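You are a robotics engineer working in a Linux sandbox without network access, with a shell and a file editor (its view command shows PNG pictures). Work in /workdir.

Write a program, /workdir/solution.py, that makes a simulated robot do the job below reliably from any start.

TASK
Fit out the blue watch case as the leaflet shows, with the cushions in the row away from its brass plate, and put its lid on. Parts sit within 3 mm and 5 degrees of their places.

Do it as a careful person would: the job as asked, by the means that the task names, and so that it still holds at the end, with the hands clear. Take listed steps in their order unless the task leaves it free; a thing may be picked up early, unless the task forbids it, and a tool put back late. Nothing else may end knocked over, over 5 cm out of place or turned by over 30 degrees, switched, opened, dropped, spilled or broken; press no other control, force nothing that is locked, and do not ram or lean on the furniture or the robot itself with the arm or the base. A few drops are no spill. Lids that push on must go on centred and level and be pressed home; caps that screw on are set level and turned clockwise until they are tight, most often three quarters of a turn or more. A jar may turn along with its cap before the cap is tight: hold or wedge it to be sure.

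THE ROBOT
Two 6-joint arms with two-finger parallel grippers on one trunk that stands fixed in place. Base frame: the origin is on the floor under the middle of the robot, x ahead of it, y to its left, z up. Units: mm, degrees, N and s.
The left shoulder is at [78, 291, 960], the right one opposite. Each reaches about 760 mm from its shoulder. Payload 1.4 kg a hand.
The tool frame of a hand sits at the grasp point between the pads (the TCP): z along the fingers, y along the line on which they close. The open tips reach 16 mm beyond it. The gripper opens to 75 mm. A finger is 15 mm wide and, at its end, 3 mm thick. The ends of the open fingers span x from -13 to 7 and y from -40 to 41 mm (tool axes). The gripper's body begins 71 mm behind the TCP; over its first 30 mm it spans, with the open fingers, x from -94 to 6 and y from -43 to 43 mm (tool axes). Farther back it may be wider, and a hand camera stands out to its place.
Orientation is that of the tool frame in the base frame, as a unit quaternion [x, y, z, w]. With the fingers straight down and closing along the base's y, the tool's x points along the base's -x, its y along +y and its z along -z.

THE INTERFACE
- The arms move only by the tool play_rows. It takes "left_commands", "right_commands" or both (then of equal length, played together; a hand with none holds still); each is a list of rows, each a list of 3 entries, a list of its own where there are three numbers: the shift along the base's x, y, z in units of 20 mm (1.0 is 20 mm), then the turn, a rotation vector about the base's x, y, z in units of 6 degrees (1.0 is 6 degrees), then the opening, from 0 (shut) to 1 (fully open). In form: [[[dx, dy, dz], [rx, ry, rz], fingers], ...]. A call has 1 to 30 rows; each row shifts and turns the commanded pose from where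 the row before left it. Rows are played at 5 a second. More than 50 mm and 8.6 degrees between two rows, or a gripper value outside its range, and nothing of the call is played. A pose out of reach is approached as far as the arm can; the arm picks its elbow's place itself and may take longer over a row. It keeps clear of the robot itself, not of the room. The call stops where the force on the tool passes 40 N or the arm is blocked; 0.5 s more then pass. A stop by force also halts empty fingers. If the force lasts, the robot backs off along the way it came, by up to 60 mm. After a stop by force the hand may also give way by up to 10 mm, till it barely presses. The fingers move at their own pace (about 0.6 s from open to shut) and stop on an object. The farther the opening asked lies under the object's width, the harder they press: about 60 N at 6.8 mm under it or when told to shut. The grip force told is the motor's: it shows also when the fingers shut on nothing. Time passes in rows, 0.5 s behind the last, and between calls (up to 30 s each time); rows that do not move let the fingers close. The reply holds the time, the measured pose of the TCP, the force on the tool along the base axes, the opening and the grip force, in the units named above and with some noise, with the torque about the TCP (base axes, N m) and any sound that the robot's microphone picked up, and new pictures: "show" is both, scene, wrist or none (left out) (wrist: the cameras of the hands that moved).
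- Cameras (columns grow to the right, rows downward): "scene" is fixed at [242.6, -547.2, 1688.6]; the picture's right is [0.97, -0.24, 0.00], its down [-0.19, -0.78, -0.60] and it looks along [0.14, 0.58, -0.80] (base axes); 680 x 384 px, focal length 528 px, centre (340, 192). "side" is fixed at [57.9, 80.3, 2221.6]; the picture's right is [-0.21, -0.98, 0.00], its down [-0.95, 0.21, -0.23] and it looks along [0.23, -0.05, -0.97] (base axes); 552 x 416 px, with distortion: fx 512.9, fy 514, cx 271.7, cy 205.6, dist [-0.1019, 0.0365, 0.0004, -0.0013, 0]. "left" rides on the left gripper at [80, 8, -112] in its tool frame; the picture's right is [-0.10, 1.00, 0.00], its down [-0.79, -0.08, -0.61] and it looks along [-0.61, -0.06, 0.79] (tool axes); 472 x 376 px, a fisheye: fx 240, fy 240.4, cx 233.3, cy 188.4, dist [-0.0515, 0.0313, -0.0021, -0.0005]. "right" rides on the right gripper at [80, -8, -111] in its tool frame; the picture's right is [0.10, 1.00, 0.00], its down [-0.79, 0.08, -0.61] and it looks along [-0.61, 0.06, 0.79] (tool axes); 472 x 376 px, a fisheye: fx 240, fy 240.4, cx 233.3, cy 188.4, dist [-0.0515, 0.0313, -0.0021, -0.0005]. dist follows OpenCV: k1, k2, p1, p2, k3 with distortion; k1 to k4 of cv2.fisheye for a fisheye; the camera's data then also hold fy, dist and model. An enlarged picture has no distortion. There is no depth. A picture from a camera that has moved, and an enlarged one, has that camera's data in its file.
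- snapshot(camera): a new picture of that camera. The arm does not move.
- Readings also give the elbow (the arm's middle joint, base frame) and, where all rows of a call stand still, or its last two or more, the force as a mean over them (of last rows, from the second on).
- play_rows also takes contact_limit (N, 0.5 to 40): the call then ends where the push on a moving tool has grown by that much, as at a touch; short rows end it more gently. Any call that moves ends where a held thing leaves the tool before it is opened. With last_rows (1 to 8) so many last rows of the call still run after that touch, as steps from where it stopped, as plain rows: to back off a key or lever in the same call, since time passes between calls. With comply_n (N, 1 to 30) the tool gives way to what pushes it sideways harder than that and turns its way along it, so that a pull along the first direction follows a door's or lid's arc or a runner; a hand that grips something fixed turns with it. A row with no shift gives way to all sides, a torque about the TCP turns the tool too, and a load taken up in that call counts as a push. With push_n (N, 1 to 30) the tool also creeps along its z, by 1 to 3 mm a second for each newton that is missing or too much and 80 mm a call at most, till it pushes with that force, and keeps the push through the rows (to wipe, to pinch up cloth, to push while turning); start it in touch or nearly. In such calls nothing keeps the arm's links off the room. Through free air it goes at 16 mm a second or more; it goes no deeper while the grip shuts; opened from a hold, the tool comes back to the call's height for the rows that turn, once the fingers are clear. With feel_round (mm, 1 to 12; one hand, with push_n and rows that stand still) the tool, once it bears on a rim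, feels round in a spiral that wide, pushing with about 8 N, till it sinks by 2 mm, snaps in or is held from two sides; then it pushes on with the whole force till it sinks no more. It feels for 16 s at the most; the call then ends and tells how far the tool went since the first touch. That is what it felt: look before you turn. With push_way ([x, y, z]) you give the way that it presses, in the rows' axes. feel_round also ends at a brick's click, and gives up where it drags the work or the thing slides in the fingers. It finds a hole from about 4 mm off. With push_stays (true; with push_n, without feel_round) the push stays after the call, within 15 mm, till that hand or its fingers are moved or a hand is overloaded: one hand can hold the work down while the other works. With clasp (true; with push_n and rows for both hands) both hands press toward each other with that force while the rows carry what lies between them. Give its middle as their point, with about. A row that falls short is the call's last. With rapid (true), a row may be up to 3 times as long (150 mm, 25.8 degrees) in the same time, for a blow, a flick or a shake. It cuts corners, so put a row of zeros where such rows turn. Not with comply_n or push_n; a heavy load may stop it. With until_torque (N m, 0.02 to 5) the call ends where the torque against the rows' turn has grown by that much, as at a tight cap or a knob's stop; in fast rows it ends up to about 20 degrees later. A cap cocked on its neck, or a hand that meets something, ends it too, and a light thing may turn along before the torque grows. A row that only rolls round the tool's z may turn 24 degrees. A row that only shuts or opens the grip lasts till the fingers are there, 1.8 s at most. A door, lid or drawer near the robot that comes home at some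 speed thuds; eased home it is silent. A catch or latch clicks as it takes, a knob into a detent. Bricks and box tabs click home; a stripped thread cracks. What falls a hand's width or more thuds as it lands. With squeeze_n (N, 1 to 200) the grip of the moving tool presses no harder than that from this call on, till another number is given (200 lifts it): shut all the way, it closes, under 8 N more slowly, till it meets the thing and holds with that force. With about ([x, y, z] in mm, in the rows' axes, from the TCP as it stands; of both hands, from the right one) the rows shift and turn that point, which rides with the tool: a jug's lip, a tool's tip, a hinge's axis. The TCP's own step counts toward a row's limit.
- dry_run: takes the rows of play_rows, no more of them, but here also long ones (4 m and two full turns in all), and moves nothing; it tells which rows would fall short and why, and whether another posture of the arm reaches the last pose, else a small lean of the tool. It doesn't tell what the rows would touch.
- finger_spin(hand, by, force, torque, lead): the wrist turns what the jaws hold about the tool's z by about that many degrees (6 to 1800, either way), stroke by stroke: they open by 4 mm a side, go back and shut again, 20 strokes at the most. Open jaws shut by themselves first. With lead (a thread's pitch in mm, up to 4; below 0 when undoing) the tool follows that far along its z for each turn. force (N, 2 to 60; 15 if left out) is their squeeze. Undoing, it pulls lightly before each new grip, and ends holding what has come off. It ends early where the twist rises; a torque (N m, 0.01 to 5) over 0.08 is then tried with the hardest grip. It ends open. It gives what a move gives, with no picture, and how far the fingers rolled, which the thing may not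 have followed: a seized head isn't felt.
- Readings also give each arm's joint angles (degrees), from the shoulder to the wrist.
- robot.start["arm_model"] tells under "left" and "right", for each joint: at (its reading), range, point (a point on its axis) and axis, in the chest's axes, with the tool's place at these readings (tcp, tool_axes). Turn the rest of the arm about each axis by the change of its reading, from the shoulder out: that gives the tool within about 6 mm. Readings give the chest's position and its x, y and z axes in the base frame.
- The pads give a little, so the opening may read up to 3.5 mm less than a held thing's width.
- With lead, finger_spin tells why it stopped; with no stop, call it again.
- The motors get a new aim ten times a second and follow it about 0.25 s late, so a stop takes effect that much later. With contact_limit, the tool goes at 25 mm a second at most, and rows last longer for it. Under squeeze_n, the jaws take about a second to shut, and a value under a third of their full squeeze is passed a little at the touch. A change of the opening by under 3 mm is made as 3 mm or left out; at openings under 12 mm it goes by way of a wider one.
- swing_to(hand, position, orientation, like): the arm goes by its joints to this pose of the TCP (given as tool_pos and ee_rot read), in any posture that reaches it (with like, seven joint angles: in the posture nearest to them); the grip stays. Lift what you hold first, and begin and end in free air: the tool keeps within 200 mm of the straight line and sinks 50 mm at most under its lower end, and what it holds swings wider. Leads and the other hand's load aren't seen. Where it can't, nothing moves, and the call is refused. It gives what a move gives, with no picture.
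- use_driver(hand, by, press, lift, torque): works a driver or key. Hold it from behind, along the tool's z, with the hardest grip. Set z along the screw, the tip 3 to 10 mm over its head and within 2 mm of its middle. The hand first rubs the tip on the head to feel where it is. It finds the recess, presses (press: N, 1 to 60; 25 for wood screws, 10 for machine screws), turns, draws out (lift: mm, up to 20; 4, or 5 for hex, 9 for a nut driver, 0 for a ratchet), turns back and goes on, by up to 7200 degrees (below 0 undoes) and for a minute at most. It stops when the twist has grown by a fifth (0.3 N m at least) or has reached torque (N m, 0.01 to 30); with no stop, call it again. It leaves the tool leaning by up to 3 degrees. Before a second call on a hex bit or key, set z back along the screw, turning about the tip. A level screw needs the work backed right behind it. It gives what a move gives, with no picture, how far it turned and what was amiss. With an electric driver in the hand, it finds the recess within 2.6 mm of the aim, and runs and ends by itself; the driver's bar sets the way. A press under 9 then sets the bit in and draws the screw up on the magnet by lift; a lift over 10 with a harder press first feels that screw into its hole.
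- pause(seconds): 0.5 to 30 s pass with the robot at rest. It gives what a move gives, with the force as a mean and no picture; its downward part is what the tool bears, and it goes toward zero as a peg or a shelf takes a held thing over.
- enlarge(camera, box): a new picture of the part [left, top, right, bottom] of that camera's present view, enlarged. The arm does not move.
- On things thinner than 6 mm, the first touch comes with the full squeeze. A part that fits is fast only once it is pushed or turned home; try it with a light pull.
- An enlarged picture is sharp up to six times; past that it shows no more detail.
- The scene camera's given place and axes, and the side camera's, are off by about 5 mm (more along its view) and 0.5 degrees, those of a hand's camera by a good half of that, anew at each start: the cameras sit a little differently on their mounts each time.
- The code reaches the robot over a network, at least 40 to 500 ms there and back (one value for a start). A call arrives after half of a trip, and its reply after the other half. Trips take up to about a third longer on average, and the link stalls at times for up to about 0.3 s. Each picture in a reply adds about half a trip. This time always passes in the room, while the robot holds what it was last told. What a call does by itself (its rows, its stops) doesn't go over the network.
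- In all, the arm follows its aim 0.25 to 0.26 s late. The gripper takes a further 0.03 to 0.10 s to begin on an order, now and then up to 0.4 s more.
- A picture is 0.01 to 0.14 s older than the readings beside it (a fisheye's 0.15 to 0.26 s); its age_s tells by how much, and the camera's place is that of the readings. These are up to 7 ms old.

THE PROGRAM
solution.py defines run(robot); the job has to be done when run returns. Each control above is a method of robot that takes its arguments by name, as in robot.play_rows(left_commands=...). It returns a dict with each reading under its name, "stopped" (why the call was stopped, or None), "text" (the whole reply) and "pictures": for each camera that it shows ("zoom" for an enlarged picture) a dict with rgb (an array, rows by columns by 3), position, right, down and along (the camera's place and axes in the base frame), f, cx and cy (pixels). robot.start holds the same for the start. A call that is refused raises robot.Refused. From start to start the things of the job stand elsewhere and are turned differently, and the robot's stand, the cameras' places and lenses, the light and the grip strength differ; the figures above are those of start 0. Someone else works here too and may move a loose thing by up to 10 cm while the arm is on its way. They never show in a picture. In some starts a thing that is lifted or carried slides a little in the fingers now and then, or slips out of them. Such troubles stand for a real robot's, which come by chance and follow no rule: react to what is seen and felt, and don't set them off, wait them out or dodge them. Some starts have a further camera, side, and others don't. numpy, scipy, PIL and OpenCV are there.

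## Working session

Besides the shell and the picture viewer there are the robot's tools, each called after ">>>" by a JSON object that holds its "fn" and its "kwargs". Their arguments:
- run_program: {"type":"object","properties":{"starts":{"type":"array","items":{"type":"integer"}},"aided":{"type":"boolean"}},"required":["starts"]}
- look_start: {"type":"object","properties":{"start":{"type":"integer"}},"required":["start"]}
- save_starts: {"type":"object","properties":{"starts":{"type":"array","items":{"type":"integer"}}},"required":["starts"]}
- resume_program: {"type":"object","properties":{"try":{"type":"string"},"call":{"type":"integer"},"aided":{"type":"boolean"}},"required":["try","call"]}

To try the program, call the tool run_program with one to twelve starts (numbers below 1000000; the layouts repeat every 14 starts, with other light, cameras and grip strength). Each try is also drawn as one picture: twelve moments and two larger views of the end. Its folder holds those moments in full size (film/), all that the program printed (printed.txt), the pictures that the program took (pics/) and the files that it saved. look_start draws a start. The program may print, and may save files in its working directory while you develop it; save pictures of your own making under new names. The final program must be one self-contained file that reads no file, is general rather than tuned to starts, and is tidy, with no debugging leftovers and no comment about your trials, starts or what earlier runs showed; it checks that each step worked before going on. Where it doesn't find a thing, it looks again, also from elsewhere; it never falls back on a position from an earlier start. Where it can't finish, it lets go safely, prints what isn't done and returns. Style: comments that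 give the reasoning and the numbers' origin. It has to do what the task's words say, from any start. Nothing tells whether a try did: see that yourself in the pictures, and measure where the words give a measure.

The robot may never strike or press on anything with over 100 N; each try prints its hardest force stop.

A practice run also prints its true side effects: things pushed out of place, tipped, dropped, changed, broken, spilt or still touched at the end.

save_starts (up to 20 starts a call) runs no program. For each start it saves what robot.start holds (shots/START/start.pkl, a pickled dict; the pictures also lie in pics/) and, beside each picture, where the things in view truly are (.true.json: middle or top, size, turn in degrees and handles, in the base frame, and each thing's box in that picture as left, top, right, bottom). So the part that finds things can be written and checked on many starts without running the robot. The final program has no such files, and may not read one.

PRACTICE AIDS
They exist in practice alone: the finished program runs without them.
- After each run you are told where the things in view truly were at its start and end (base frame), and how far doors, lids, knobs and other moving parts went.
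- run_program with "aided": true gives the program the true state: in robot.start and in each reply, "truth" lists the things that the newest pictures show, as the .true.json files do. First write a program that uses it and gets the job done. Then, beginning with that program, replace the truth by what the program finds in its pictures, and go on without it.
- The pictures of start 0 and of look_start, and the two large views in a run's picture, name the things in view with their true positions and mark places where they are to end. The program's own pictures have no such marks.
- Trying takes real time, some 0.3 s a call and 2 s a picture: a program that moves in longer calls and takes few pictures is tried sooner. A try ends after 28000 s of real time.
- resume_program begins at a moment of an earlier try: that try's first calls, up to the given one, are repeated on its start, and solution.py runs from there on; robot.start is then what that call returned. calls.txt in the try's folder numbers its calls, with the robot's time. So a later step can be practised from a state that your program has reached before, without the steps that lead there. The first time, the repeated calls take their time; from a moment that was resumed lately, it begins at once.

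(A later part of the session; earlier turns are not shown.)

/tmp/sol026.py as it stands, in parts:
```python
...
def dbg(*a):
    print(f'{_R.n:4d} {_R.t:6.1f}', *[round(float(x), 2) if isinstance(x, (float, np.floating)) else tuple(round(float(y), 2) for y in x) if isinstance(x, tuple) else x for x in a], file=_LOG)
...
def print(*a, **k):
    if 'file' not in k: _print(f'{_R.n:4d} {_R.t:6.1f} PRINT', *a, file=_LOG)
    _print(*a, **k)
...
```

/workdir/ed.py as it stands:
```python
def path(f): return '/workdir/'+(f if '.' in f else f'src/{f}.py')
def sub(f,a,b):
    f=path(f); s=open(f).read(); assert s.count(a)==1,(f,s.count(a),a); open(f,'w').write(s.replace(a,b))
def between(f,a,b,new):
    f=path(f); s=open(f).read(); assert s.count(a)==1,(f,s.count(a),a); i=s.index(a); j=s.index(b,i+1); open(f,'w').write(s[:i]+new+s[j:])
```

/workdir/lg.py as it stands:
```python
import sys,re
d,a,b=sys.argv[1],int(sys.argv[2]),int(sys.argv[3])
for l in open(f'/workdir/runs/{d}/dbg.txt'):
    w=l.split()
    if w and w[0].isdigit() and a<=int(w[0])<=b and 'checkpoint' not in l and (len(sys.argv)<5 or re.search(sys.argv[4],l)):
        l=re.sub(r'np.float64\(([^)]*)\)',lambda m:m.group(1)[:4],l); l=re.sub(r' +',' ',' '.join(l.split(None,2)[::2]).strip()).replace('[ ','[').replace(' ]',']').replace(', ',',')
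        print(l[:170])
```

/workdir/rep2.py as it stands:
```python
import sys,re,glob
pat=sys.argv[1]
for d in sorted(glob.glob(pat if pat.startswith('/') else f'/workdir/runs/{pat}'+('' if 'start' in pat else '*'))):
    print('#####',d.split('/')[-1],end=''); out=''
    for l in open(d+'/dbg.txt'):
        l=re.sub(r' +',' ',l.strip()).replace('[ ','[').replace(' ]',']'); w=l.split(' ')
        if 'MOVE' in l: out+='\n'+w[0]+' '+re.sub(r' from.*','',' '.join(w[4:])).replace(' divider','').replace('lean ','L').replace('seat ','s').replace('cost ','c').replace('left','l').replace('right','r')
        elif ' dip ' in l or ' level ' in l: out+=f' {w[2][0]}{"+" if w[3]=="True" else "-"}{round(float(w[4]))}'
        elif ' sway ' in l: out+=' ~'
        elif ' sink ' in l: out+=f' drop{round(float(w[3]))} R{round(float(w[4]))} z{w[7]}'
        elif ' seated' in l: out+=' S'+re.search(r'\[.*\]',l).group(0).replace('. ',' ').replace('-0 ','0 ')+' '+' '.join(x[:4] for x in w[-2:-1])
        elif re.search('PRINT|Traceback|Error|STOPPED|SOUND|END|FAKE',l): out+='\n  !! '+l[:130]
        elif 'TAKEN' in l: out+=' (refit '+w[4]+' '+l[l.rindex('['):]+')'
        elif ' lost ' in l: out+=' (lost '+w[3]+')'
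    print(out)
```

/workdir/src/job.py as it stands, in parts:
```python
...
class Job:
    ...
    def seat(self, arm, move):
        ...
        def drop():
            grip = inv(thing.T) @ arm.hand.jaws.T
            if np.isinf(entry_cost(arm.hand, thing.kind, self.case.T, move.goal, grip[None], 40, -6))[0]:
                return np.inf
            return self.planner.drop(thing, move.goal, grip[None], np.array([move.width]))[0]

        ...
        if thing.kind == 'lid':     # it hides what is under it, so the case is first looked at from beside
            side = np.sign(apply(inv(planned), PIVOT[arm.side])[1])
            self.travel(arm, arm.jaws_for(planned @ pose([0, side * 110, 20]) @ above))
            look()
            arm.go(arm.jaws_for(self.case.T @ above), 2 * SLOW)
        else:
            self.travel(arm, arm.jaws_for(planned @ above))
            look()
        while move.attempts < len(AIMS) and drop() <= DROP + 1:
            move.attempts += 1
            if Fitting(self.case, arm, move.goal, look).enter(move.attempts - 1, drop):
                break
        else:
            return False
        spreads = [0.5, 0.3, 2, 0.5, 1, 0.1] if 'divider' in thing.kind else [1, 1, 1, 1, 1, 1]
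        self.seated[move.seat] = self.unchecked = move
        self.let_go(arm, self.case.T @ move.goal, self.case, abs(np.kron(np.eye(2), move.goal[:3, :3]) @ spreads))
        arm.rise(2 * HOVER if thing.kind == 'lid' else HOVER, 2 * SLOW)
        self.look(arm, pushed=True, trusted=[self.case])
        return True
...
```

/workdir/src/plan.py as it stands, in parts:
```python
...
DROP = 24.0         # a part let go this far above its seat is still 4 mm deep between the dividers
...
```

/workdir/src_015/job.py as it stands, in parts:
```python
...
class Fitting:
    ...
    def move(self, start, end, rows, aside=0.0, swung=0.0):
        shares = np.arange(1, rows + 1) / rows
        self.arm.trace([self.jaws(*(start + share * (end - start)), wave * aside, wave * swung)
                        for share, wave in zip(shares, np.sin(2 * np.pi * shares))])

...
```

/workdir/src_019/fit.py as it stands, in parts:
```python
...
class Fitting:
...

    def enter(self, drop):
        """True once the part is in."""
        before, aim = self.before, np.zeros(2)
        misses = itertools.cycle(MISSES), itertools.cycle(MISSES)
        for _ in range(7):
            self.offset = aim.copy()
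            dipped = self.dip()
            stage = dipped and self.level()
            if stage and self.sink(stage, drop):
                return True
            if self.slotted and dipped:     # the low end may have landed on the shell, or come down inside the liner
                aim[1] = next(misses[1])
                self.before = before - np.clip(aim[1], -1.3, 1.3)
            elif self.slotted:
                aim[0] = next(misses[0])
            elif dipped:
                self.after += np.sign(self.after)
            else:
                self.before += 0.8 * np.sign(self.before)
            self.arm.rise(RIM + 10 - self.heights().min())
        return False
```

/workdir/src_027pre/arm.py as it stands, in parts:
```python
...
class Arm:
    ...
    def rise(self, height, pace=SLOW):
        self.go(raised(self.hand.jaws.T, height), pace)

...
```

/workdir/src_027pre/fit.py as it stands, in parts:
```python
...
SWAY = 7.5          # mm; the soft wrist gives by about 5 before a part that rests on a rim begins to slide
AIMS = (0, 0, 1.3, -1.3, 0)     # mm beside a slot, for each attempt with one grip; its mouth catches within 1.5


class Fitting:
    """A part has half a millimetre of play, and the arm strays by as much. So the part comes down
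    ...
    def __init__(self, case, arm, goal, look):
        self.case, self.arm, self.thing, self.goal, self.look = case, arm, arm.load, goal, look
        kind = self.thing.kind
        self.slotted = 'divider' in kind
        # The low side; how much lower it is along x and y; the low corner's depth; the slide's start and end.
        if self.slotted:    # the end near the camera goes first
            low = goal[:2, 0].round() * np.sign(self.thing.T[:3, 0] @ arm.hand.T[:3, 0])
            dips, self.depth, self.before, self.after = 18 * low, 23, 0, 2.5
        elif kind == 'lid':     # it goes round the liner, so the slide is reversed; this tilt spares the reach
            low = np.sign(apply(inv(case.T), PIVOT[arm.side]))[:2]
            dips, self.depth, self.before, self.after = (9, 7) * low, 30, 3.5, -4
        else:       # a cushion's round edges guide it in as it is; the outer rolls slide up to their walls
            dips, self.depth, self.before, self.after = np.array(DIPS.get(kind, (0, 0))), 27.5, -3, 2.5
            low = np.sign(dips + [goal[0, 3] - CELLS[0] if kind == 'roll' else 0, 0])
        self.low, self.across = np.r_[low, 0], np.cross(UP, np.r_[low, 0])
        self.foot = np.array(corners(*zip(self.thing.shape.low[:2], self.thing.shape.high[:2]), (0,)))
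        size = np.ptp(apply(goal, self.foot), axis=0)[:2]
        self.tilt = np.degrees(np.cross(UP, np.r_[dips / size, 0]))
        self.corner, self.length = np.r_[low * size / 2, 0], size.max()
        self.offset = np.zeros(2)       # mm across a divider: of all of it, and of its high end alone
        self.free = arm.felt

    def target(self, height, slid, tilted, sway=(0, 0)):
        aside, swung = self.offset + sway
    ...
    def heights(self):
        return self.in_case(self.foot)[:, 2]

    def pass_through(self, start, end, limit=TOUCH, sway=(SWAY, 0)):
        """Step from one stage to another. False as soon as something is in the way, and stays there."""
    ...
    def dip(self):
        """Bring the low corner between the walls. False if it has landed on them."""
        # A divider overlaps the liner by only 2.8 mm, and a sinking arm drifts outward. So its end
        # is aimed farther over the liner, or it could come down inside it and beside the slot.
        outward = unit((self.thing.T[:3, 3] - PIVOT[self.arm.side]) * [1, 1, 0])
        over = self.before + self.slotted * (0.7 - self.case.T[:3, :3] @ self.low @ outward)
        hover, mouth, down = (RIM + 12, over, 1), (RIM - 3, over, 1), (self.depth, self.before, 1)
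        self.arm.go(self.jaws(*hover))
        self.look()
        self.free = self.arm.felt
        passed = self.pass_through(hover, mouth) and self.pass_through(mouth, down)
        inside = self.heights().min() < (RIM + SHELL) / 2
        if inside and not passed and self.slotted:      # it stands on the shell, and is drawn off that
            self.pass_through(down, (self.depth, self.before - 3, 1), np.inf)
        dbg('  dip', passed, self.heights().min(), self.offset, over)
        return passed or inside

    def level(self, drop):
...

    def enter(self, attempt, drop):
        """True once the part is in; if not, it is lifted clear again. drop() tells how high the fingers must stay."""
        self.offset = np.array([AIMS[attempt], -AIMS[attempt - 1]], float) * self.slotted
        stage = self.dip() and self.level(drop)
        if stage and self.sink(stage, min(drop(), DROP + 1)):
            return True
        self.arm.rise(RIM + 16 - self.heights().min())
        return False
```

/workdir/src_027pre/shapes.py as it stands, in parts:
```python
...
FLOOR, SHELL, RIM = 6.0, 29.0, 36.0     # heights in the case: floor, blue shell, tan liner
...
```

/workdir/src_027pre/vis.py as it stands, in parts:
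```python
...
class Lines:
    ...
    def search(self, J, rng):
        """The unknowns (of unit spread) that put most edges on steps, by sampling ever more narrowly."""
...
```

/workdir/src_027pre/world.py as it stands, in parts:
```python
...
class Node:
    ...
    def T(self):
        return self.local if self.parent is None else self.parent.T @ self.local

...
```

```bash
cd /workdir; for s in 200 201 202 212 213; do python3 rep2.py 027_start$s | cut -c1-330 | grep -v 'sNone c[0-9.]*$'; done
```

```text
##### 027_start200
15 long l L10 s0 c0.05 d+20 l+27 drop0 R6 z0.7
62 short l L20 s1 c0.5 ~ ~ ~ d+20 l+25 drop0 R5 z-0.1
112 short l L20 s2 c0.53 d+22 l+24 drop0 R4 z-0.4
157 short l L28 s3 c0.53 d+22 l+25 drop0 R6 z0.1
203 cushion l L20 s4 c0.88 d+29 l+27 drop7 R0 z7.2 S[1.8 -1.2 0.2 1.9 0.9 0.] 0.89
239 cushion r L10 sNone c3.01 (lost cushion)
  !! 243 415.6 PRINT Setback: the cushion is not where it was.
254 cushion r L10 sNone c3.05 (refit cushion [-2.1 -0.7 0.1 0.3 0. -5.7])
272 cushion l L20 s5 c0.63 d+27 l+26 drop6 R0 z6.2 S[-0.5 -1 0 2 -0.1 -0.2] 0.92
328 cushion l L20 s6 c0.63 d+27 l+27 drop6 R1 z6.8 S[-0.1 -1.1 0 2.1 0 -0.1] 0.92
384 cushion l L20 s7 c0.88 d+25 l+26 drop7 R0 z8.8 S[-0.3 -0.9 0.1 2 0 0.] 0.88
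420 roll l L20 s8 c1.01 d+29 l+27 drop6 R2 z5.7 S[-0.2 0.4 0.6 0.2 -0.1 0.4] 0.93
494 roll l L20 s9 c0.88 d+28 l+27 drop7 R1 z7.6 S[0.6 0.3 0.3 -0.2 -0.2 0.1] 0.99
573 roll l L20 s10 c2.38 d+27 l+26 drop18 R1 z19.1 S[0.5 0.2 0.3 0.2 0.4 0.1] 0.85
624 pad l L20 s11 c1.88 d+29 l+28 drop15 R1 z16.6 S[-0.8 0.9 0.8 0.5 -0.4 -0.4] 0.78
666 coffer l L28 s12 c2.53 d+29 l+27 drop18 R1 z20.1 S[0.6 -1 0.7 -0.2 -0.1 -0.2] 0.96 S[1.9 -0.1 -0.6 2 0.8 -0.5] 0.98 S[-0.7 0.1 -0.7 2.3 0.2 -0.4] 0.83 S[0.3 0.1 -0.7 2.4 -0.1 -0.1] 0.88 S[0.2 0.2 -0.9 2.2 -0.2 -0.3] 0.89
709 lid l L10 s13 c0.12 d+29 l+30 drop0 R6 z-0.1 S[-0.6 -0.1 0.6 -0.2 -0.2 -0.1] 0.92
  !! 755 1262.2 PRINT The case is fitted out and its lid is on.
  !! 755 1262.2 END wall 1965
##### 027_start201
17 case l L10 sNone c-15.0
31 case l L10 sNone c-5.64
44 long l L28 s0 c1.54 d+26 l+25 drop0 R3 z0.1
91 short l L28 s1 c0.53 d+23 l+25 drop0 R4 z-1.1
136 short l L28 s2 c0.53 ~ d-34 ~ d+24 l+25 drop0 R5 z-0.4
195 short l L28 s3 c0.98 d+26 l+24 drop0 R5 z-0.7
241 cushion l L28 s4 c2.28 d+29 l+28 drop11 R1 z10.7 S[-0.5 -1.1 0.2 1.5 -0.3 -0.1] 0.87
295 cushion l L28 s5 c1.4 (lost cushion)
  !! 299 572.5 PRINT Setback: the cushion has been moved.
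326 cushion l L28 s5 c1.4 d+28 l+27 drop7 R0 z7.4 S[0.3 -1.1 0.1 1.9 0.1 0.1] 0.88
  !! 370 708.4 PRINT Setback: the grip on the cushion missed.
400 cushion l L28 s6 c1.4 d+29 l+27 drop5 R1 z6.8 S[1.1 -0.4 0.1 0.7 0.5 -1.2] 0.84
436 cushion r L42 sNone c8.25 (refit cushion [0.5 3.9 0. 0. -0. -20.4])
455 cushion l L35 s7 c3.27 d+28 l+26 drop11 R0 z11.3 S[-0.6 -0.5 -0.1 0.4 -0.3 -0.5] 0.86
508 roll l L20 s8 c1.01 d+28 l+22 drop10 R1 z12. S[-0.2 -0.3 0.4 -0.3 -0.1 -0.1] 1.0
570 roll l L20 s9 c0.88 d+30 l+22 drop7 R1 z11.9 S[0.3 -0.6 0.2 0 0.1 0.] 0.94
631 roll l L20 s10 c2.51 d+28 l+22 drop18 R1 z15.7 S[0.3 0 0 0 0.2 -0.1] 0.99
669 pad l L20 s11 c1.88 d+27 l+26 drop16 R0 z18.6 S[-0.7 0.4 1 0.4 0.1 -0.9] 0.79
731 coffer l L28 s12 c2.53 d+28 l+28 drop19 R0 z20.6 S[-0.6 0.4 0.9 -0.1 -0.2 -0.1] 0.81 S[-0.7 -0.4 -0.6 1.5 0 -0.8] 0.73 S[0 0.1 -0.6 2.4 0.7 0.1] 0.89 S[1 0.4 -1 1.7 0.6 -1.2] 0.76 S[-0.1 0.4 -0.9 2.1 -0.4 -0.5] 0.94
776 lid l L42 s13 c2.34 d+31 l+30 drop0 R5 z-0.1 S[0 0.5 0.6 -0.1 -0.2 0.2] 0.86
  !! 821 1562.7 PRINT The case is fitted out and its lid is on.
  !! 821 1562.7 END wall 2179
##### 027_start202 (lost case)
21 long l L20 s0 c0.18 ~ d-27 ~ l-42 d+22 l+24 drop0 R8 z0.2
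90 short l L20 s1 c0.49 d+23 l+23 drop0 R4 z-0.1
135 short l L28 s2 c0.53
  !! 145 247.1 STOPPED stopped in row 5 (left hand): the held thing left the tool; the commanded pose is now the measured one
  !! 145 247.1 PRINT Setback: stopped in row 5 (left hand): the held thing left the tool; the commanded pose is now the measured one.
  !! 146 248.2 PRINT The short divider has slipped out of the hand.
155 short l L28 s2 c-2.8 d+26 ~ l-45 (refit cushion [2.9 -0.2 -0.1 0. -0. -0.3]) d+24 l+24 drop0 R8 z1.4
219 short l L28 s3 c0.82 ~ d+23 l+23 drop0 R3 z-1.3
266 cushion r L20 sNone c3.37 (lost cushion)
  !! 270 468.7 PRINT Setback: the cushion has been moved.
295 cushion l L20 s4 c0.88 d+27 l+28 drop4 R1 z5.3 S[0.1 -0.5 0.5 1.8 -0.1 0.1] 0.89
351 cushion l L20 s5 c0.63 d+27 l+27 drop6 R0 z6.2 S[0 -1.2 0.1 1.7 -0.1 0.5] 0.9
409 cushion l L28 s6 c1.4 d+26 l+27 drop6 R1 z6.9 (refit cushion [4.9 0.4 -0.1 3.2 1.3 -1.4]) S[3.8 -0.1 -0.5 3.5 0.8 -0.7] 0.43 S[3.9 0.6 -0.9 3.4 0.8 -0.7] 0.71
  !! 449 754.6 PRINT The cushion sits badly, and is taken out again.
449 cushion l L28 s6 c6.01 d+28 l+29 drop0 R4 z-1.1 S[0.7 -0.4 0.2 2.4 0.2 -0.] 0.91
489 cushion r L42 sNone c6.54 (lost cushion)
  !! 493 824.0 PRINT Setback: the cushion is not where it was.
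503 cushion r L42 s7 c6.6 (lost cushion)
  !! 507 845.1 PRINT Setback: the cushion is not where it was.
538 cushion l L35 s7 c3.27 d+27 l+25 drop10 R1 z10.6 S[0.2 -1.1 -0.6 2 -0.3 -0.5] 0.9
574 roll l L10 s8 c0.93 d+27 l+27 drop7 R1 z7.5 S[-0.2 -0.2 0.6 0.1 -0.2 -0.1] 0.97
625 roll l L28 s9 c2.08 d+28 l+25 drop7 R1 z6.8 S[0.3 -0.2 -0.1 0 0.2 -0.3] 1.0
679 roll r L10 sNone c4.75 (refit roll [-0.5 0. 1.4 0.1 -0.4 -0.1])
711 roll l L20 s10 c2.38 d+27 l+27 drop19 R0 z19.4 S[0.9 0.3 0.3 0 0.5 -0.5] 0.98
777 pad l L20 s11 c1.88 d+28 l+28 drop15 R1 z16.7 S[0.3 0.4 1.2 0.5 0.2 -0.1] 0.79
820 coffer l L28 s12 c2.53 d-31 (refit coffer [1.6 0. 3.6 0. 0.3 0.1]) l+23 drop12 R1 z15.6 S[-0.2 -0.2 1.2 -0.4 -0.3 0.1] 0.82 S[0.1 0.5 -0.5 2 -0.4 -0.5] 0.85 S[-0.1 0.5 -0.9 2.6 0.4 0.3] 0.81 S[1.1 1.1 -1.1 2.3 0 -0.1] 0.97 S[0.9 0.1 -0.9 1.8 -0.8 -0.5] 0.97
866 lid l L28 s13 c0.56 d+30 l+30 drop0 R5 z0.3 S[0.2 0.1 0.6 -0.2 0.3 0.4] 0.83
  !! 913 1486.8 PRINT The case is fitted out and its lid is on.
  !! 913 1486.8 END wall 2170
##### 027_start212 (lost coffer)
32 long l L20 s0 c0.33 ~ d+16 l+26 drop0 R5 z-1.4
79 short l L20 s1 c0.37 d+22 l+24 drop0 R4 z-0.2
124 short l L28 s2 c0.53 ~ d+23 l+24 drop0 R4 z-0.5
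172 short l L28 s3 c0.66 d+23 l+24 drop0 R4 z-0.8
220 cushion l L28 s4 c3.22 (lost cushion) d+29 l+28 drop10 R0 z11. S[0.4 -1.1 0 2.3 0.1 0.6] 0.9
274 cushion l L20 s5 c0.69 d+28 l+27 drop4 R0 z4. S[-0.4 -1.2 -0.2 1.7 0 0.2] 0.88
329 cushion l L28 s6 c3.0 d+27 l+25 drop5 R1 z6.4 S[-0.4 0 -0.1 0 -0.1 -0.5] 0.83
386 cushion l L35 s7 c3.27 d+23 l+27 drop12 R0 z14. S[1.5 -0.6 -0.4 0.9 0.7 -0.4] 0.81
439 roll l L20 s8 c1.01 d+29 l+25 drop9 R1 z11.5 S[-0.4 0 0.3 0.1 0.5 -0.3] 0.97
498 roll l L20 s9 c0.76 d+27 l+24 drop6 R1 z7.9 S[0.3 -0.3 -0.3 -0.1 0.2 -0.3] 0.98
560 roll l L20 s10 c2.38 d+27 l+24 drop18 R1 z18.3 S[-0.8 -0.3 -0.4 0.3 -0.4 0.2] 0.91
599 pad l L20 s11 c1.88 d+28 l+28 drop15 R1 z17.4 S[-0.8 0.3 1.5 0.6 -0.2 -0.3] 0.87
641 coffer l L35 s12 c4.49 d+27 l+29 drop17 R1 z20.9 S[-0.1 -0.1 0.8 -0.2 -0.4 -0.] 0.76 S[0.2 -0.2 -0.7 2.2 0.5 0.1] 0.9 S[-0.3 0.1 -1 2.3 0.6 0.3] 0.86 S[-0.1 0.6 -1.2 1.4 -0.2 -0.9] 0.93 S[2.1 -0.1 -0.7 2.1 -0.1 -0.8] 0.97
  !! 685 1282.5 PRINT The cushion sits badly, and is taken out again.
685 cushion l L35 s7 c9.24 d+26 l+26 drop0 R2 z-1.2 S[0.4 -0.5 -0.5 0.8 -0.1 -0.3] 0.85 S[0 -0.1 -0.6 1 0.8 0.2] 0.83 S[-0.6 -0.1 -0.7 1.4 0.9 0.2] 0.89 S[-0.3 1.1 -1.1 1.5 0.4 -0.7] 0.9 S[0.4 -0.1 -0.5 0.8 0 -0.6] 0.96
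729 lid l L35 s13 c1.09 d+31 l+30 drop0 R5 z-0. S[0.5 0.3 0.2 -0.1 0.2 0.2] 0.89
  !! 775 1439.8 PRINT The case is fitted out and its lid is on.
  !! 775 1439.8 END wall 2100
##### 027_start213
18 case l L10 sNone c-10.98
33 long l L10 s0 c0.05 ~ d-36 d+22 l+23 drop0 R5 z0.2
88 short l L20 s1 c0.43 d+22 l+24 drop0 R7 z3.5
132 short l L28 s2 c0.53 d+22 l+23 drop0 R5 z-0.6
179 short l L28 s3 c0.53 ~ d-34 d+22 l+24 drop0 R4 z-0.3
235 cushion l L28 s4 c1.65 d+27 l+27 drop8 R1 z8.8 S[-0.9 -1.1 0.3 2.5 -0.1 0.3] 0.93
  !! 281 508.0 STOPPED stopped in row 8 (right hand): the held thing left the tool; the commanded pose is now the measured one
  !! 281 508.0 PRINT Setback: stopped in row 8 (right hand): the held thing left the tool; the commanded pose is now the measured one.
  !! 284 511.7 PRINT The cushion has slipped out of the hand.
310 cushion l L20 s5 c0.63 d+27 l+28 drop5 R1 z6. S[-2.6 -0.8 0.1 1.9 -1.1 1.6] 0.93 S[-2.7 -0.6 0.2 1.7 -0.9 1.8] 0.92
  !! 350 619.9 PRINT The cushion sits badly, and is taken out again.
350 cushion l L20 s5 c3.53 d+31 l+28 drop0 R4 z-2.6 S[-0.2 -0.5 0.4 1.9 -0.2 0.4] 0.87
408 cushion l L20 s6 c0.88 d+29 l+27 drop3 R0 z2.2 S[-0.3 -1.4 -0.1 1.9 -0.2 0.4] 0.9
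444 cushion r L54 sNone c7.1 (refit cushion [-0.5 -2.4 0.1 0. 0. -2.])
465 cushion l L20 s7 c0.88 (refit cushion [-1.7 7.8 0. -0. 0. -17.4]) d+27 l+24 drop9 R0 z8.9 S[0.3 -1.1 0.1 2 0 0.] 0.91
500 roll l L35 s8 c3.65 d+28 l+22 drop11 R1 z14.3 S[0.3 0.1 0.4 -0.2 1.4 1.] 0.93
558 roll l L10 s9 c0.64 d+27 l+25 drop5 R1 z8. S[0.6 0.7 0.2 0 0.5 0.1] 0.88
622 roll l L10 s10 c2.27 d+27 l+24 drop20 R1 z18. S[0 -0.5 -0.5 0.2 0 0.1] 0.8
659 pad l L10 s11 c1.51 d+29 l+24 drop11 R1 z12.8 S[-0.6 0.7 -0.2 0 0.1 -0.1] 0.88
701 coffer l L20 s12 c1.76 d-27 l+28 drop14 R1 z17.7 S[0 -0.3 0.5 -0.6 -0.2 -0.] 0.88 S[-0.7 0.2 -1 2.4 0.1 -0.5] 0.75 S[-0.6 0.9 -1.1 2.5 0.5 0.4] 0.94 S[-0.4 -0.1 -0.8 2.4 0 0.5] 0.75 S[0.3 0.2 -1.2 2.1 0.1 0.1] 0.97
746 lid l L10 s13 c0.01 d+29 l+30 drop0 R7 z0.2 S[0.3 -0.1 0.2 -0.1 -0.1 -0.1] 0.87
  !! 792 1403.9 PRINT The case is fitted out and its lid is on.
  !! 792 1403.9 END wall 2082
```

```bash
cd /workdir; python3 lg.py 027_start204 48 150
```

```text
48 plate [-19.9 -3.7 -0.]
48 === MOVE long divider left lean 28 seat 0 cost 1.22 from [460.3 60.5 747.9] to [0. 0. 6.] wall 172
51 plate [-19.9 -3.7 -0.]
53 grip error [-0.8 -0.4 2.1 -0.2 -0.1 -0.1] [0. 0. 0.]
56 plate [-19.9 -3.7 -0.]
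56 gap 3.1 4.0 in hand [1.3 0.1 0.9 -0.4 -0. -0.1]
60 held [-0.2 -0.1 0.2 0. -0.1 -0.] (0.93,81.79) gap 3.1
60 plate [-19.9 -3.7 -0.]
63 held [-0.1 -0. 0.1 0. -0.1 -0.] (0.93,83.23) gap 3.1
63 plate [-19.9 -3.7 -0.]
64 step (45.0,1.15,1.0) h 46.1 64.6 R 0.5 [0.12,0.0,-0.05] low [-1.1 1.5] high [-1.1 1.3]
65 step (42.0,1.15,1.0) h 44.0 62.4 R 0.4 [0.13,0.01,-0.03] low [-0.5 1.5] high [-0.5 1.1]
66 step (39.0,1.15,1.0) h 38.0 56.4 R 0.8 [0.36,-0.03,-0.04] low [-1.1 -0.9] high [-1.1 -1.6]
67 step (36.0,1.15,1.0) h 38.2 56.6 R 0.4 [0.02,-0.03,-0.03] low [-0.4 -0.1] high [-0.4 -0.6]
68 step (33.0,1.15,1.0) h 35.8 54.9 R 0.6 [0.41,0.0,-0.02] low [0.7 1.8] high [0.6 2.7]
69 step (30.5,0.87,1.0) h 34.2 53.0 R 1.5 [0.96,0.06,0.02] low [0.6 1.6] high [0.6 2.4]
70 step (28.0,0.58,1.0) h 34.0 52.8 R 5.1 [3.38,0.21,-0.01] low [0.7 1.6] high [0.7 2.5]
71 sway (28.0,0.58,1.0) h 34.1 52.6 R 5.0 [3.01,0.25,-0.03] low [1.6 6.3] high [1.6 6.5]
71 dip False 34.13 [0. 0.] 1.15
75 held [-0.1 0. 0.1 0. -0.1 -0.] (0.94,83.3) gap 3.1
75 plate [-19.9 -3.7 -0.]
76 step (45.0,1.15,1.0) h 48.9 68.2 R 0.6 [0.12,0.02,0.06] low [-0.2 1.] high [-0.3 1.4]
77 step (42.0,1.15,1.0) h 45.4 64.7 R 0.2 [0.1,-0.01,0.0] low [-0.4 0.8] high [-0.5 1.2]
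78 step (39.0,1.15,1.0) h 42.6 61.8 R 0.6 [0.46,0.02,0.0] low [0.4 1.9] high [0.3 1.8]
79 step (36.0,1.15,1.0) h 36.7 55.1 R 0.6 [0.17,-0.04,-0.04] low [0.1 0.3] high [0. 0.3]
80 step (33.0,1.15,1.0) h 31.9 49.6 R 0.4 [0.21,-0.03,0.0] low [0.4 -0.8] high [0.4 -0.8]
81 step (30.5,0.86,1.0) h 31.0 48.8 R 0.6 [0.2,-0.04,0.02] low [0.2 -0.1] high [0.2 0.1]
82 step (28.0,0.57,1.0) h 27.2 44.3 R 1.8 [1.11,0.09,-0.01] low [-0.4 -0.3] high [-0.3 -0.3]
83 step (25.5,0.29,1.0) h 26.9 44.2 R 1.8 [1.09,0.08,0.04] low [-0.3 -0.3] high [-0.3 -0.2]
84 step (23.0,0.0,1.0) h 26.6 44.2 R 4.5 [2.51,0.24,0.07] low [-1.4 0.1] high [-1.4 0.3]
85 sway (23.0,0.0,1.0) h 26.7 43.4 R 5.7 [2.89,0.34,0.06] low [-1. 0.6] high [-1. 2.3]
86 step (23.0,-3.0,1.0) h 26.9 43.1 R 5.2 [3.06,0.26,0.06] low [-3.2 0.3] high [-3.1 1.7]
86 dip False 26.87 [0. 0.] 1.15
87 step (23.0,2.5,1.0) h 26.2 43.2 R 7.3 [4.34,0.37,0.01] low [-0.2 0.8] high [-0.1 2.5]
89 held [-0. -0. 0. -0. 0.1 -0.1] (0.92,78.76) gap 3.1
89 plate [-19.9 -3.7 -0.]
91 step (22.0,2.5,0.89) h 27.0 42.7 R 6.2 [3.68,0.31,0.05] low [0.3 -0.4] high [0.4 -0.7]
92 sway (22.0,2.5,0.89) h 26.7 42.8 R 10.3 [5.93,0.54,0.07] low [0.2 0.1] high [0.2 -1.7]
92 level False 42.8 [-0.2 0.] 2.5
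96 held [-0.1 0. 0.1 0. 0.1 0.] (0.92,87.0) gap 3.1
96 plate [-19.9 -3.7 -0.]
97 step (45.0,1.15,1.0) h 47.1 67.2 R 0.0 [-0.05,0.0,-0.01] low [1.2 0.6] high [1. 0.5]
98 step (42.0,1.15,1.0) h 43.9 63.0 R -0.0 [-0.14,-0.01,0.01] low [0.8 -0.4] high [0.7 -0.9]
99 step (39.0,1.15,1.0) h 40.0 58.3 R 0.0 [-0.31,-0.04,-0.02] low [0.2 -0.] high [0.1 0.]
100 step (36.0,1.15,1.0) h 38.7 57.4 R 0.3 [0.18,0.0,0.01] low [0.6 0.4] high [0.6 0.2]
101 step (33.0,1.15,1.0) h 35.4 53.4 R 0.6 [0.3,0.03,-0.01] low [-0.2 0.] high [-0.2 0.4]
102 step (30.5,0.86,1.0) h 29.9 47.9 R 0.8 [0.55,0.02,-0.02] low [-0.7 0.4] high [-0.7 0.6]
103 step (28.0,0.58,1.0) h 29.8 47.7 R 0.5 [0.19,0.04,0.0] low [-0.4 1.3] high [-0.3 1.2]
104 step (25.5,0.29,1.0) h 26.9 45.3 R 0.5 [0.25,0.02,0.03] low [-0.1 0.8] high [-0.1 0.5]
105 step (23.0,0.0,1.0) h 26.4 44.8 R 3.4 [2.04,0.17,0.01] low [-0.1 1.1] high [-0.1 0.8]
106 sway (23.0,0.0,1.0) h 26.4 44.1 R 4.6 [2.61,0.25,0.03] low [-0.3 1.3] high [-0.3 2.4]
107 step (23.0,-3.0,1.0) h 26.5 43.1 R 3.1 [1.56,0.19,0.01] low [-2.2 1.] high [-2.1 2.4]
107 dip False 26.49 [1.3 0.] 1.15
108 step (23.0,2.5,1.0) h 26.0 43.3 R 5.6 [3.3,0.29,0.02] low [1.5 1.3] high [1.5 2.9]
110 held [-0. 0. -0. -0. 0. -0.] (0.93,81.21) gap 3.1
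110 plate [-19.9 -3.7 -0.]
112 step (22.0,2.5,0.89) h 26.6 43.4 R 7.8 [4.71,0.38,0.02] low [0.4 0.5] high [0.3 1.]
113 sway (22.0,2.5,0.89) h 26.4 42.4 R 8.9 [5.28,0.45,0.03] low [0.7 0.5] high [0.8 -1.1]
113 level False 42.45 [-0. 0.] 2.5
117 held [-0.1 0. 0.1 0. -0. 0.] (0.91,81.76) gap 3.1
117 plate [-19.9 -3.7 -0.]
118 step (45.0,1.15,1.0) h 48.2 68.3 R 0.2 [0.0,0.01,0.02] low [1.8 1.1] high [1.6 1.3]
119 step (42.0,1.15,1.0) h 47.0 67.5 R 0.7 [0.59,0.01,0.01] low [1.8 0.5] high [1.6 0.5]
120 step (39.0,1.15,1.0) h 41.9 60.1 R 0.5 [0.19,0.03,-0.02] low [-0. -0.4] high [-0. -0.5]
121 step (36.0,1.15,1.0) h 37.8 56.5 R 0.6 [0.22,-0.03,0.03] low [0.3 0.2] high [0.2 0.6]
122 step (33.0,1.15,1.0) h 35.8 54.5 R 0.6 [0.5,0.01,0.0] low [0.3 1.5] high [0.3 1.3]
123 step (30.5,0.86,1.0) h 32.9 51.6 R 2.4 [1.39,0.12,0.01] low [0.4 0.6] high [0.3 0.4]
124 sway (30.5,0.86,1.0) h 26.6 43.5 R 1.3 [0.75,0.07,0.02] low [-0.3 0.7] high [-0.2 1.1]
125 step (28.0,0.57,1.0) h 26.5 44.1 R 1.7 [1.18,0.06,0.03] low [-0.5 0.4] high [-0.4 0.8]
126 step (25.5,0.29,1.0) h 26.1 43.7 R 3.0 [2.0,0.12,0.01] low [-0.2 0.3] high [-0.1 0.]
127 sway (25.5,0.29,1.0) h 26.2 43.8 R 2.5 [1.59,0.11,0.03] low [-0.5 -0.3] high [-0.4 0.1]
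128 step (23.0,-3.0,1.0) h 26.0 43.6 R 1.6 [1.24,0.04,0.01] low [-2.4 -0.8] high [-2.3 -0.4]
128 dip False 26.03 [-1.3 -1.3] 1.15
129 step (23.0,2.5,1.0) h 25.9 43.5 R 4.4 [2.65,0.21,0.04] low [1.6 0.3] high [1.6 1.2]
131 held [0. -0. 0.1 -0. 0.1 0.] (0.93,81.73) gap 3.1
131 plate [-19.9 -3.7 -0.]
133 step (22.0,2.5,0.89) h 25.9 43.1 R 5.2 [3.44,0.21,0.05] low [0.9 0.9] high [0.8 0.8]
134 sway (22.0,2.5,0.89) h 26.2 42.7 R 5.3 [3.36,0.24,0.02] low [0.6 1.1] high [0.6 -0.4]
134 level False 42.7 [0.7 -1.3] 2.5
139 held [-0.1 -0. 0. -0. 0. 0.] (0.94,85.12) gap 3.1
139 plate [-19.9 -3.7 -0.]
140 step (45.0,1.14,1.0) h 46.1 65.8 R 0.3 [-0.1,-0.02,0.04] low [1.1 -1.9] high [0.9 -1.6]
141 step (42.0,1.14,1.0) h 46.2 66.3 R 0.8 [0.09,-0.06,0.06] low [1. -0.5] high [0.8 -0.3]
142 step (39.0,1.14,1.0) h 42.6 61.9 R 0.6 [-0.02,-0.07,0.02] low [0.7 1.2] high [0.6 1.4]
143 step (36.0,1.14,1.0) h 37.3 55.2 R 0.6 [0.22,-0.04,0.03] low [-0.3 0.8] high [-0.3 1.]
144 step (33.0,1.14,1.0) h 34.1 51.9 R 1.0 [0.16,-0.08,0.06] low [0.1 0.5] high [0.1 0.8]
145 step (30.5,0.86,1.0) h 33.0 50.6 R 2.2 [1.39,0.07,0.08] low [-0. 1.1] high [-0. 1.1]
146 step (28.0,0.57,1.0) h 32.6 50.5 R 7.5 [5.07,0.29,0.08] low [0. 1.2] high [0. 1.8]
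147 sway (28.0,0.57,1.0) h 32.7 51.7 R 4.8 [2.87,0.23,0.06] low [0.5 5.4] high [0.4 5.4]
147 dip False 32.69 [0. 1.3] 1.14
148 PRINT The long divider does not go in as it is held,and is put back.
```

```bash
cd /workdir; python3 - <<'E'
import glob,re
for d in sorted(glob.glob('runs/02[0-7]_*')):
    try: L=open(d+'/dbg.txt').read().split('\n')
    except: continue
    kind=None; out=[]
    for i,l in enumerate(L):
        if 'MOVE' in l:
            if out and any('S' in o for o in out): print(d[5:],kind,*out)
            kind=l.split()[4]; out=[]
        if kind in('long','short'):
            w=l.split()
            if ' dip ' in l:
                h=float(w[4]); 
                if w[3]=='False' and h<32.5:
                    m=re.search(r'h ([\d.]+) .* R ([-\d.]+) .*low \[ *([-\d.]+) +([-\d.]+)',L[i-1]); out.append(f'S(h{h:.0f} R{m.group(2)} e{m.group(3)},{m.group(4)})')
                else: out.append('d+' if w[3]=='True' else 'rim')
            if ' level ' in l: out.append('L+' if w[3]=='True' or float(w[4])<25 else f'L-{float(w[4]):.0f}')
E
```

```text
021_start22 long S(h27 R5.0 e-3.,-0.3) L-43 S(h26 R4.2 e-2.6,0.) L-42 d+ L+
022_start13 long S(h28 R5.7 e-3.,-0.2) L-45 d+ L+
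023_start9 long S(h26 R5.6 e-2.6,-0.3) L-42 d+ L+
023_start9 short d+ L-42 S(h27 R7.6 e-1.5,-1.7) L-44 S(h26 R4.3 e-2.5,-1.9) L-42 d+ L-45 S(h27 R2.9 e-6.,-0.1) L-45
024_start19 long S(h27 R3.4 e-2.8,0.4) L-41 d+ L+
026_start0 long S(h25 R3.8 e-2.7,0.5) L-40 d+ L+
026_start12 long S(h26 R5.5 e-2.5,0.7) L-43 S(h26 R6.2 e-1.2,2.2) L-44 S(h26 R5.8 e-1.9,0.6) L-44 rim rim
026_start3 long S(h25 R1.5 e-2.1,0.8) L-40 S(h23 R3.2 e-3.,0.6) L-38 d+ L-38 d+ L-30 S(h23 R0.6 e-1.8,0.) L-34
027_start202 long S(h27 R5.1 e-3.5,0.5) L-42 d+ L+
027_start204 long rim S(h27 R5.2 e-3.2,0.3) L-43 S(h26 R3.1 e-2.2,1.) L-42 S(h26 R1.6 e-2.4,-0.8) L-43 rim
027_start204 long S(h28 R6.4 e-2.2,-0.2) L-44 S(h27 R5.8 e-2.2,-0.1) L-45 S(h27 R3.8 e-2.,1.) L-45 rim rim
027_start205 long S(h28 R5.9 e-2.7,0.3) L-41 S(h26 R3.2 e-2.5,-0.3) L-42 d+ L+
027_start205 short S(h21 R0.5 e0.3,-1.3) L+
027_start208 long S(h29 R5.7 e2.,0.4) L+
```

```bash
cd /workdir; python3 - <<'E'
import glob,re,collections
C=collections.Counter()
for d in sorted(glob.glob('runs/02[0-7]_*')):
    try: L=open(d+'/dbg.txt').read().split('\n')
    except: continue
    kind=None; out=[]; lean=0
    for i,l in enumerate(L):
        if 'MOVE' in l or 'END' in l:
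            if out:
                first=out[0]+(out[1][:2] if len(out)>1 and out[1][0]=='L' else '')
                C[kind,first]+=1
                if any(a=='d+' and b.startswith('L-') for a,b in zip(out,out[1:])): print(d[5:],kind,lean,*out)
            if 'MOVE' in l: kind=l.split()[4]; lean=l.split()[8]
            out=[]
        if kind in('long','short'):
            w=l.split()
            if ' dip ' in l:
                h=float(w[4]); out.append('S' if w[3]=='False' and h<32.5 else 'd+' if w[3]=='True' else 'rim')
            if ' level ' in l: out.append('L+' if w[3]=='True' or float(w[4])<25 else f'L-{float(w[4]):.0f}')
for k in sorted(C): print(k,C[k])
E
```

```text
020_start0 short 28 d+ L-46 d+ L+
023_start5 long 28 d+ L-42 d+ L+
023_start9 short 48 d+ L-42 S L-44 S L-42 d+ L-45 S L-45
026_start3 long 10 S L-40 S L-38 d+ L-38 d+ L-30 S L-34
027_start202 short 28 d+ L-45 d+ L+
('long', 'SL+') 1
('long', 'SL-') 10
('long', 'd+L+') 24
('long', 'd+L-') 1
('long', 'rim') 10
('short', 'SL+') 1
('short', 'd+L+') 97
('short', 'd+L-') 3
('short', 'rim') 13
```

```bash
cd /workdir; cat > /tmp/e.py <<'E'
from ed import *
sub('fit','''AIMS = (0, 0, 1.3, -1.3, 0)     # mm beside a slot, for each attempt with one grip; its mouth catches within 1.5
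''','''AIMS = (0, 0, 1.3, -1.3, 0, 0)  # mm beside a slot, for each attempt with one grip; its mouth catches within 1.5
''')
sub('fit','''        if self.slotted:    # the end near the camera goes first
            low = goal[:2, 0].round() * np.sign(self.thing.T[:3, 0] @ arm.hand.T[:3, 0])
            dips, self.depth, self.before, self.after = 18 * low, 23, 0, 2.5
''','''        if self.slotted:    # the end near the camera goes first; the long one is less tilted, and reaches farther out
            low = goal[:2, 0].round() * np.sign(self.thing.T[:3, 0] @ arm.hand.T[:3, 0])
            dips, self.depth, self.before, self.after = 18 * low, 23, -0.7 * (kind == 'long divider'), 2.5
''')
sub('fit','''        self.free = arm.felt

    def target''','''        self.free, self.misses = arm.felt, 0

    def target''')
sub('fit','''        inside = self.heights().min() < (RIM + SHELL) / 2
        if inside and not passed and self.slotted:      # it stands on the shell, and is drawn off that
            self.pass_through(down, (self.depth, self.before - 3, 1), np.inf)
        dbg('  dip', passed, self.heights().min(), self.offset, over)
        return passed or inside
''','''        height = self.heights().min()
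        dbg('  dip', passed, height, self.offset, over)
        if self.slotted and not passed and SHELL - 5 < height < (RIM + SHELL) / 2:
            # It has found the slot, but stands on the shell behind it. The next aim is the same, only shorter.
            self.before, self.misses = self.before - 1.1, self.misses - 1
            return False
        return passed or height < (RIM + SHELL) / 2
''')
sub('fit','''    def enter(self, attempt, drop):
        """True once the part is in; if not, it is lifted clear again. drop() tells how high the fingers must stay."""
        self.offset = np.array([AIMS[attempt], -AIMS[attempt - 1]], float) * self.slotted
''','''    def enter(self, drop):
        """True once the part is in; if not, it is lifted clear again. drop() tells how high the fingers must stay."""
        self.offset = np.array([AIMS[self.misses], -AIMS[self.misses - 1]], float) * self.slotted
''')
sub('fit','''        self.arm.rise(RIM + 16 - self.heights().min())
''','''        self.misses += 1
        self.arm.rise(RIM + 16 - self.heights().min())
''')
sub('job','''        while move.attempts < len(AIMS) and drop() <= DROP + 1:
            move.attempts += 1
            if Fitting(self.case, arm, move.goal, look).enter(move.attempts - 1, drop):
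''','''        fitting = Fitting(self.case, arm, move.goal, look)
        while move.attempts < len(AIMS) and drop() <= DROP + 1:
            move.attempts += 1
            if fitting.enter(drop):
''')
E
PYTHONPATH=/workdir python3 /tmp/e.py; python3 - <<'E'
import glob,re,collections
for d in sorted(glob.glob('/workdir/runs/02[4-7]_*')):
    try: L=open(d+'/dbg.txt').read().split('\n')
    except: continue
    for i,l in enumerate(L):
        if 'MOVE' in l: kind=l.split()[4]
        w=l.split()
        if ' dip False' in l and kind in('long','short') and float(w[4])>=32.5:
            m=[x for x in L[i-6:i] if ' step ' in x][-1]; m=re.search(r'low \[ *([-\d.]+) +([-\d.]+)',m); s=re.search(r'low \[ *([-\d.]+) +([-\d.]+)',L[i-1])
            k=2 if kind=='long' else 1
            print(d[14:],kind,w[4],'before sway',m.group(k),'after',s.group(k),' '.join(w[5:-1]))
E
```

```text
024_start19 short 34.03 before sway 1.2 after 3.1 [0. 0.]
024_start19 short 33.44 before sway 2.5 after 2.9 [0. 0.]
024_start19 short 34.26 before sway 2.1 after 3. [1.3 0. ]
024_start23 long 34.41 before sway 2.1 after 3.1 [0. 0.]
024_start24 short 33.4 before sway 1.7 after 1.8 [0. 0.]
024_start24 short 34.39 before sway 0.5 after 1.3 [0. 0.]
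024_start24 short 33.62 before sway 1.2 after 2.2 [1.3 0. ]
024_start26 long 35.43 before sway 1.5 after 7.6 [0. 0.]
024_start26 short 34.82 before sway 2.8 after 2.4 [0. 0.]
024_start31 long 35.3 before sway 1.9 after 4.6 [0. 0.]
026_start12 long 33.71 before sway 0.3 after 7.1 [-1.3 -1.3]
026_start12 long 33.66 before sway 1.2 after 6.4 [0. 1.3]
026_start2 long 33.06 before sway 1.4 after 5.2 [0. 0.]
026_start3 short 34.89 before sway 0.2 after 1.9 [0. 0.]
026_start5 short 33.75 before sway 0.9 after 2.1 [0. 0.]
026_start5 short 33.59 before sway 2. after 2.1 [0. 0.]
026_start5 short 33.18 before sway 1.2 after 1.7 [1.3 0. ]
027_start201 short 33.54 before sway 0.9 after 1.5 [0. 0.]
027_start203 long 33.83 before sway 1.1 after 6.1 [0. 0.]
027_start204 long 34.13 before sway 1.6 after 6.3 [0. 0.]
027_start204 long 32.69 before sway 1.2 after 5.4 [0. 1.3]
027_start204 long 34.16 before sway 1.3 after 6.1 [-1.3 -1.3]
027_start204 long 33.47 before sway 1.3 after 5.8 [0. 1.3]
027_start204 short 34.06 before sway 0.7 after 1.7 [0. 0.]
027_start205 short 34.3 before sway 1. after 2.5 [0. 0.]
027_start213 long 35.93 before sway 2. after 5.4 [0. 0.]
027_start213 short 34.22 before sway 0.3 after 1.1 [0. 0.]
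```

```bash
cd /workdir; python3 - <<'E'
import glob,re,collections,numpy as np
D=collections.defaultdict(list)
for d in sorted(glob.glob('/workdir/runs/02[0-7]_*')):
    try: L=open(d+'/dbg.txt').read().split('\n')
    except: continue
    kind=None
    for i,l in enumerate(L):
        if 'MOVE' in l: kind=l.split()[4]; hand=l.split()[6]
        m=re.search(r' step \(([\d.]+), [-\d.]+, 1.0\) h ([\d.]+) .* R ([-\d.]+) .*low \[ *([-\d.]+) +([-\d.]+)',l)
        if m and kind in('long','short') and float(m.group(3))<1.2:
            st=float(m.group(1)); 
            if st in (45,42,39,36,33): D[kind,hand,st].append([float(m.group(2))-st,float(m.group(4)),float(m.group(5))])
for k in sorted(D):
    a=np.array(D[k]); print(k,len(a),a.mean(0).round(2),a.std(0).round(2))
E
```

```text
('long', 'left', 33.0) 68 [1.04 0.09 0.36] [1.57 0.43 0.7 ]
('long', 'left', 36.0) 74 [1.   0.22 0.42] [1.48 0.51 0.84]
('long', 'left', 39.0) 73 [1.77 0.27 0.59] [2.13 0.58 0.99]
('long', 'left', 42.0) 74 [2.06 0.2  0.36] [2.49 0.9  1.04]
('long', 'left', 45.0) 73 [1.59 0.1  0.19] [2.18 1.07 1.41]
('long', 'right', 33.0) 2 [ 1.9 -0.6  0. ] [0.7 0.2 0.6]
('long', 'right', 36.0) 4 [ 2.   -0.62  0.4 ] [1.16 0.64 0.79]
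('long', 'right', 39.0) 5 [ 3.14 -0.94  0.98] [1.55 0.34 0.58]
('long', 'right', 42.0) 5 [ 2.1 -0.9  0.7] [1.46 0.47 0.59]
('long', 'right', 45.0) 5 [ 0.72 -1.2   0.32] [2.27 0.91 0.94]
('short', 'left', 33.0) 88 [1.49 0.18 0.56] [1.07 0.56 0.76]
('short', 'left', 36.0) 121 [2.25 0.38 0.8 ] [1.28 0.7  0.85]
('short', 'left', 39.0) 122 [3.49 0.43 1.24] [1.33 0.74 0.85]
('short', 'left', 42.0) 124 [2.88 0.25 0.8 ] [1.32 0.82 1.05]
('short', 'left', 45.0) 127 [ 1.04 -0.18  0.27] [1.28 1.   0.98]
('short', 'right', 33.0) 11 [ 2.18 -0.71  0.44] [1.04 0.41 0.66]
('short', 'right', 36.0) 13 [ 3.58 -0.82  0.98] [1.36 0.62 0.73]
('short', 'right', 39.0) 14 [ 4.34 -0.72  1.02] [1.33 0.69 0.74]
('short', 'right', 42.0) 14 [3.24 0.34 0.64] [1.87 0.83 0.75]
('short', 'right', 45.0) 14 [1.14 0.84 0.47] [1.16 1.12 0.55]
```

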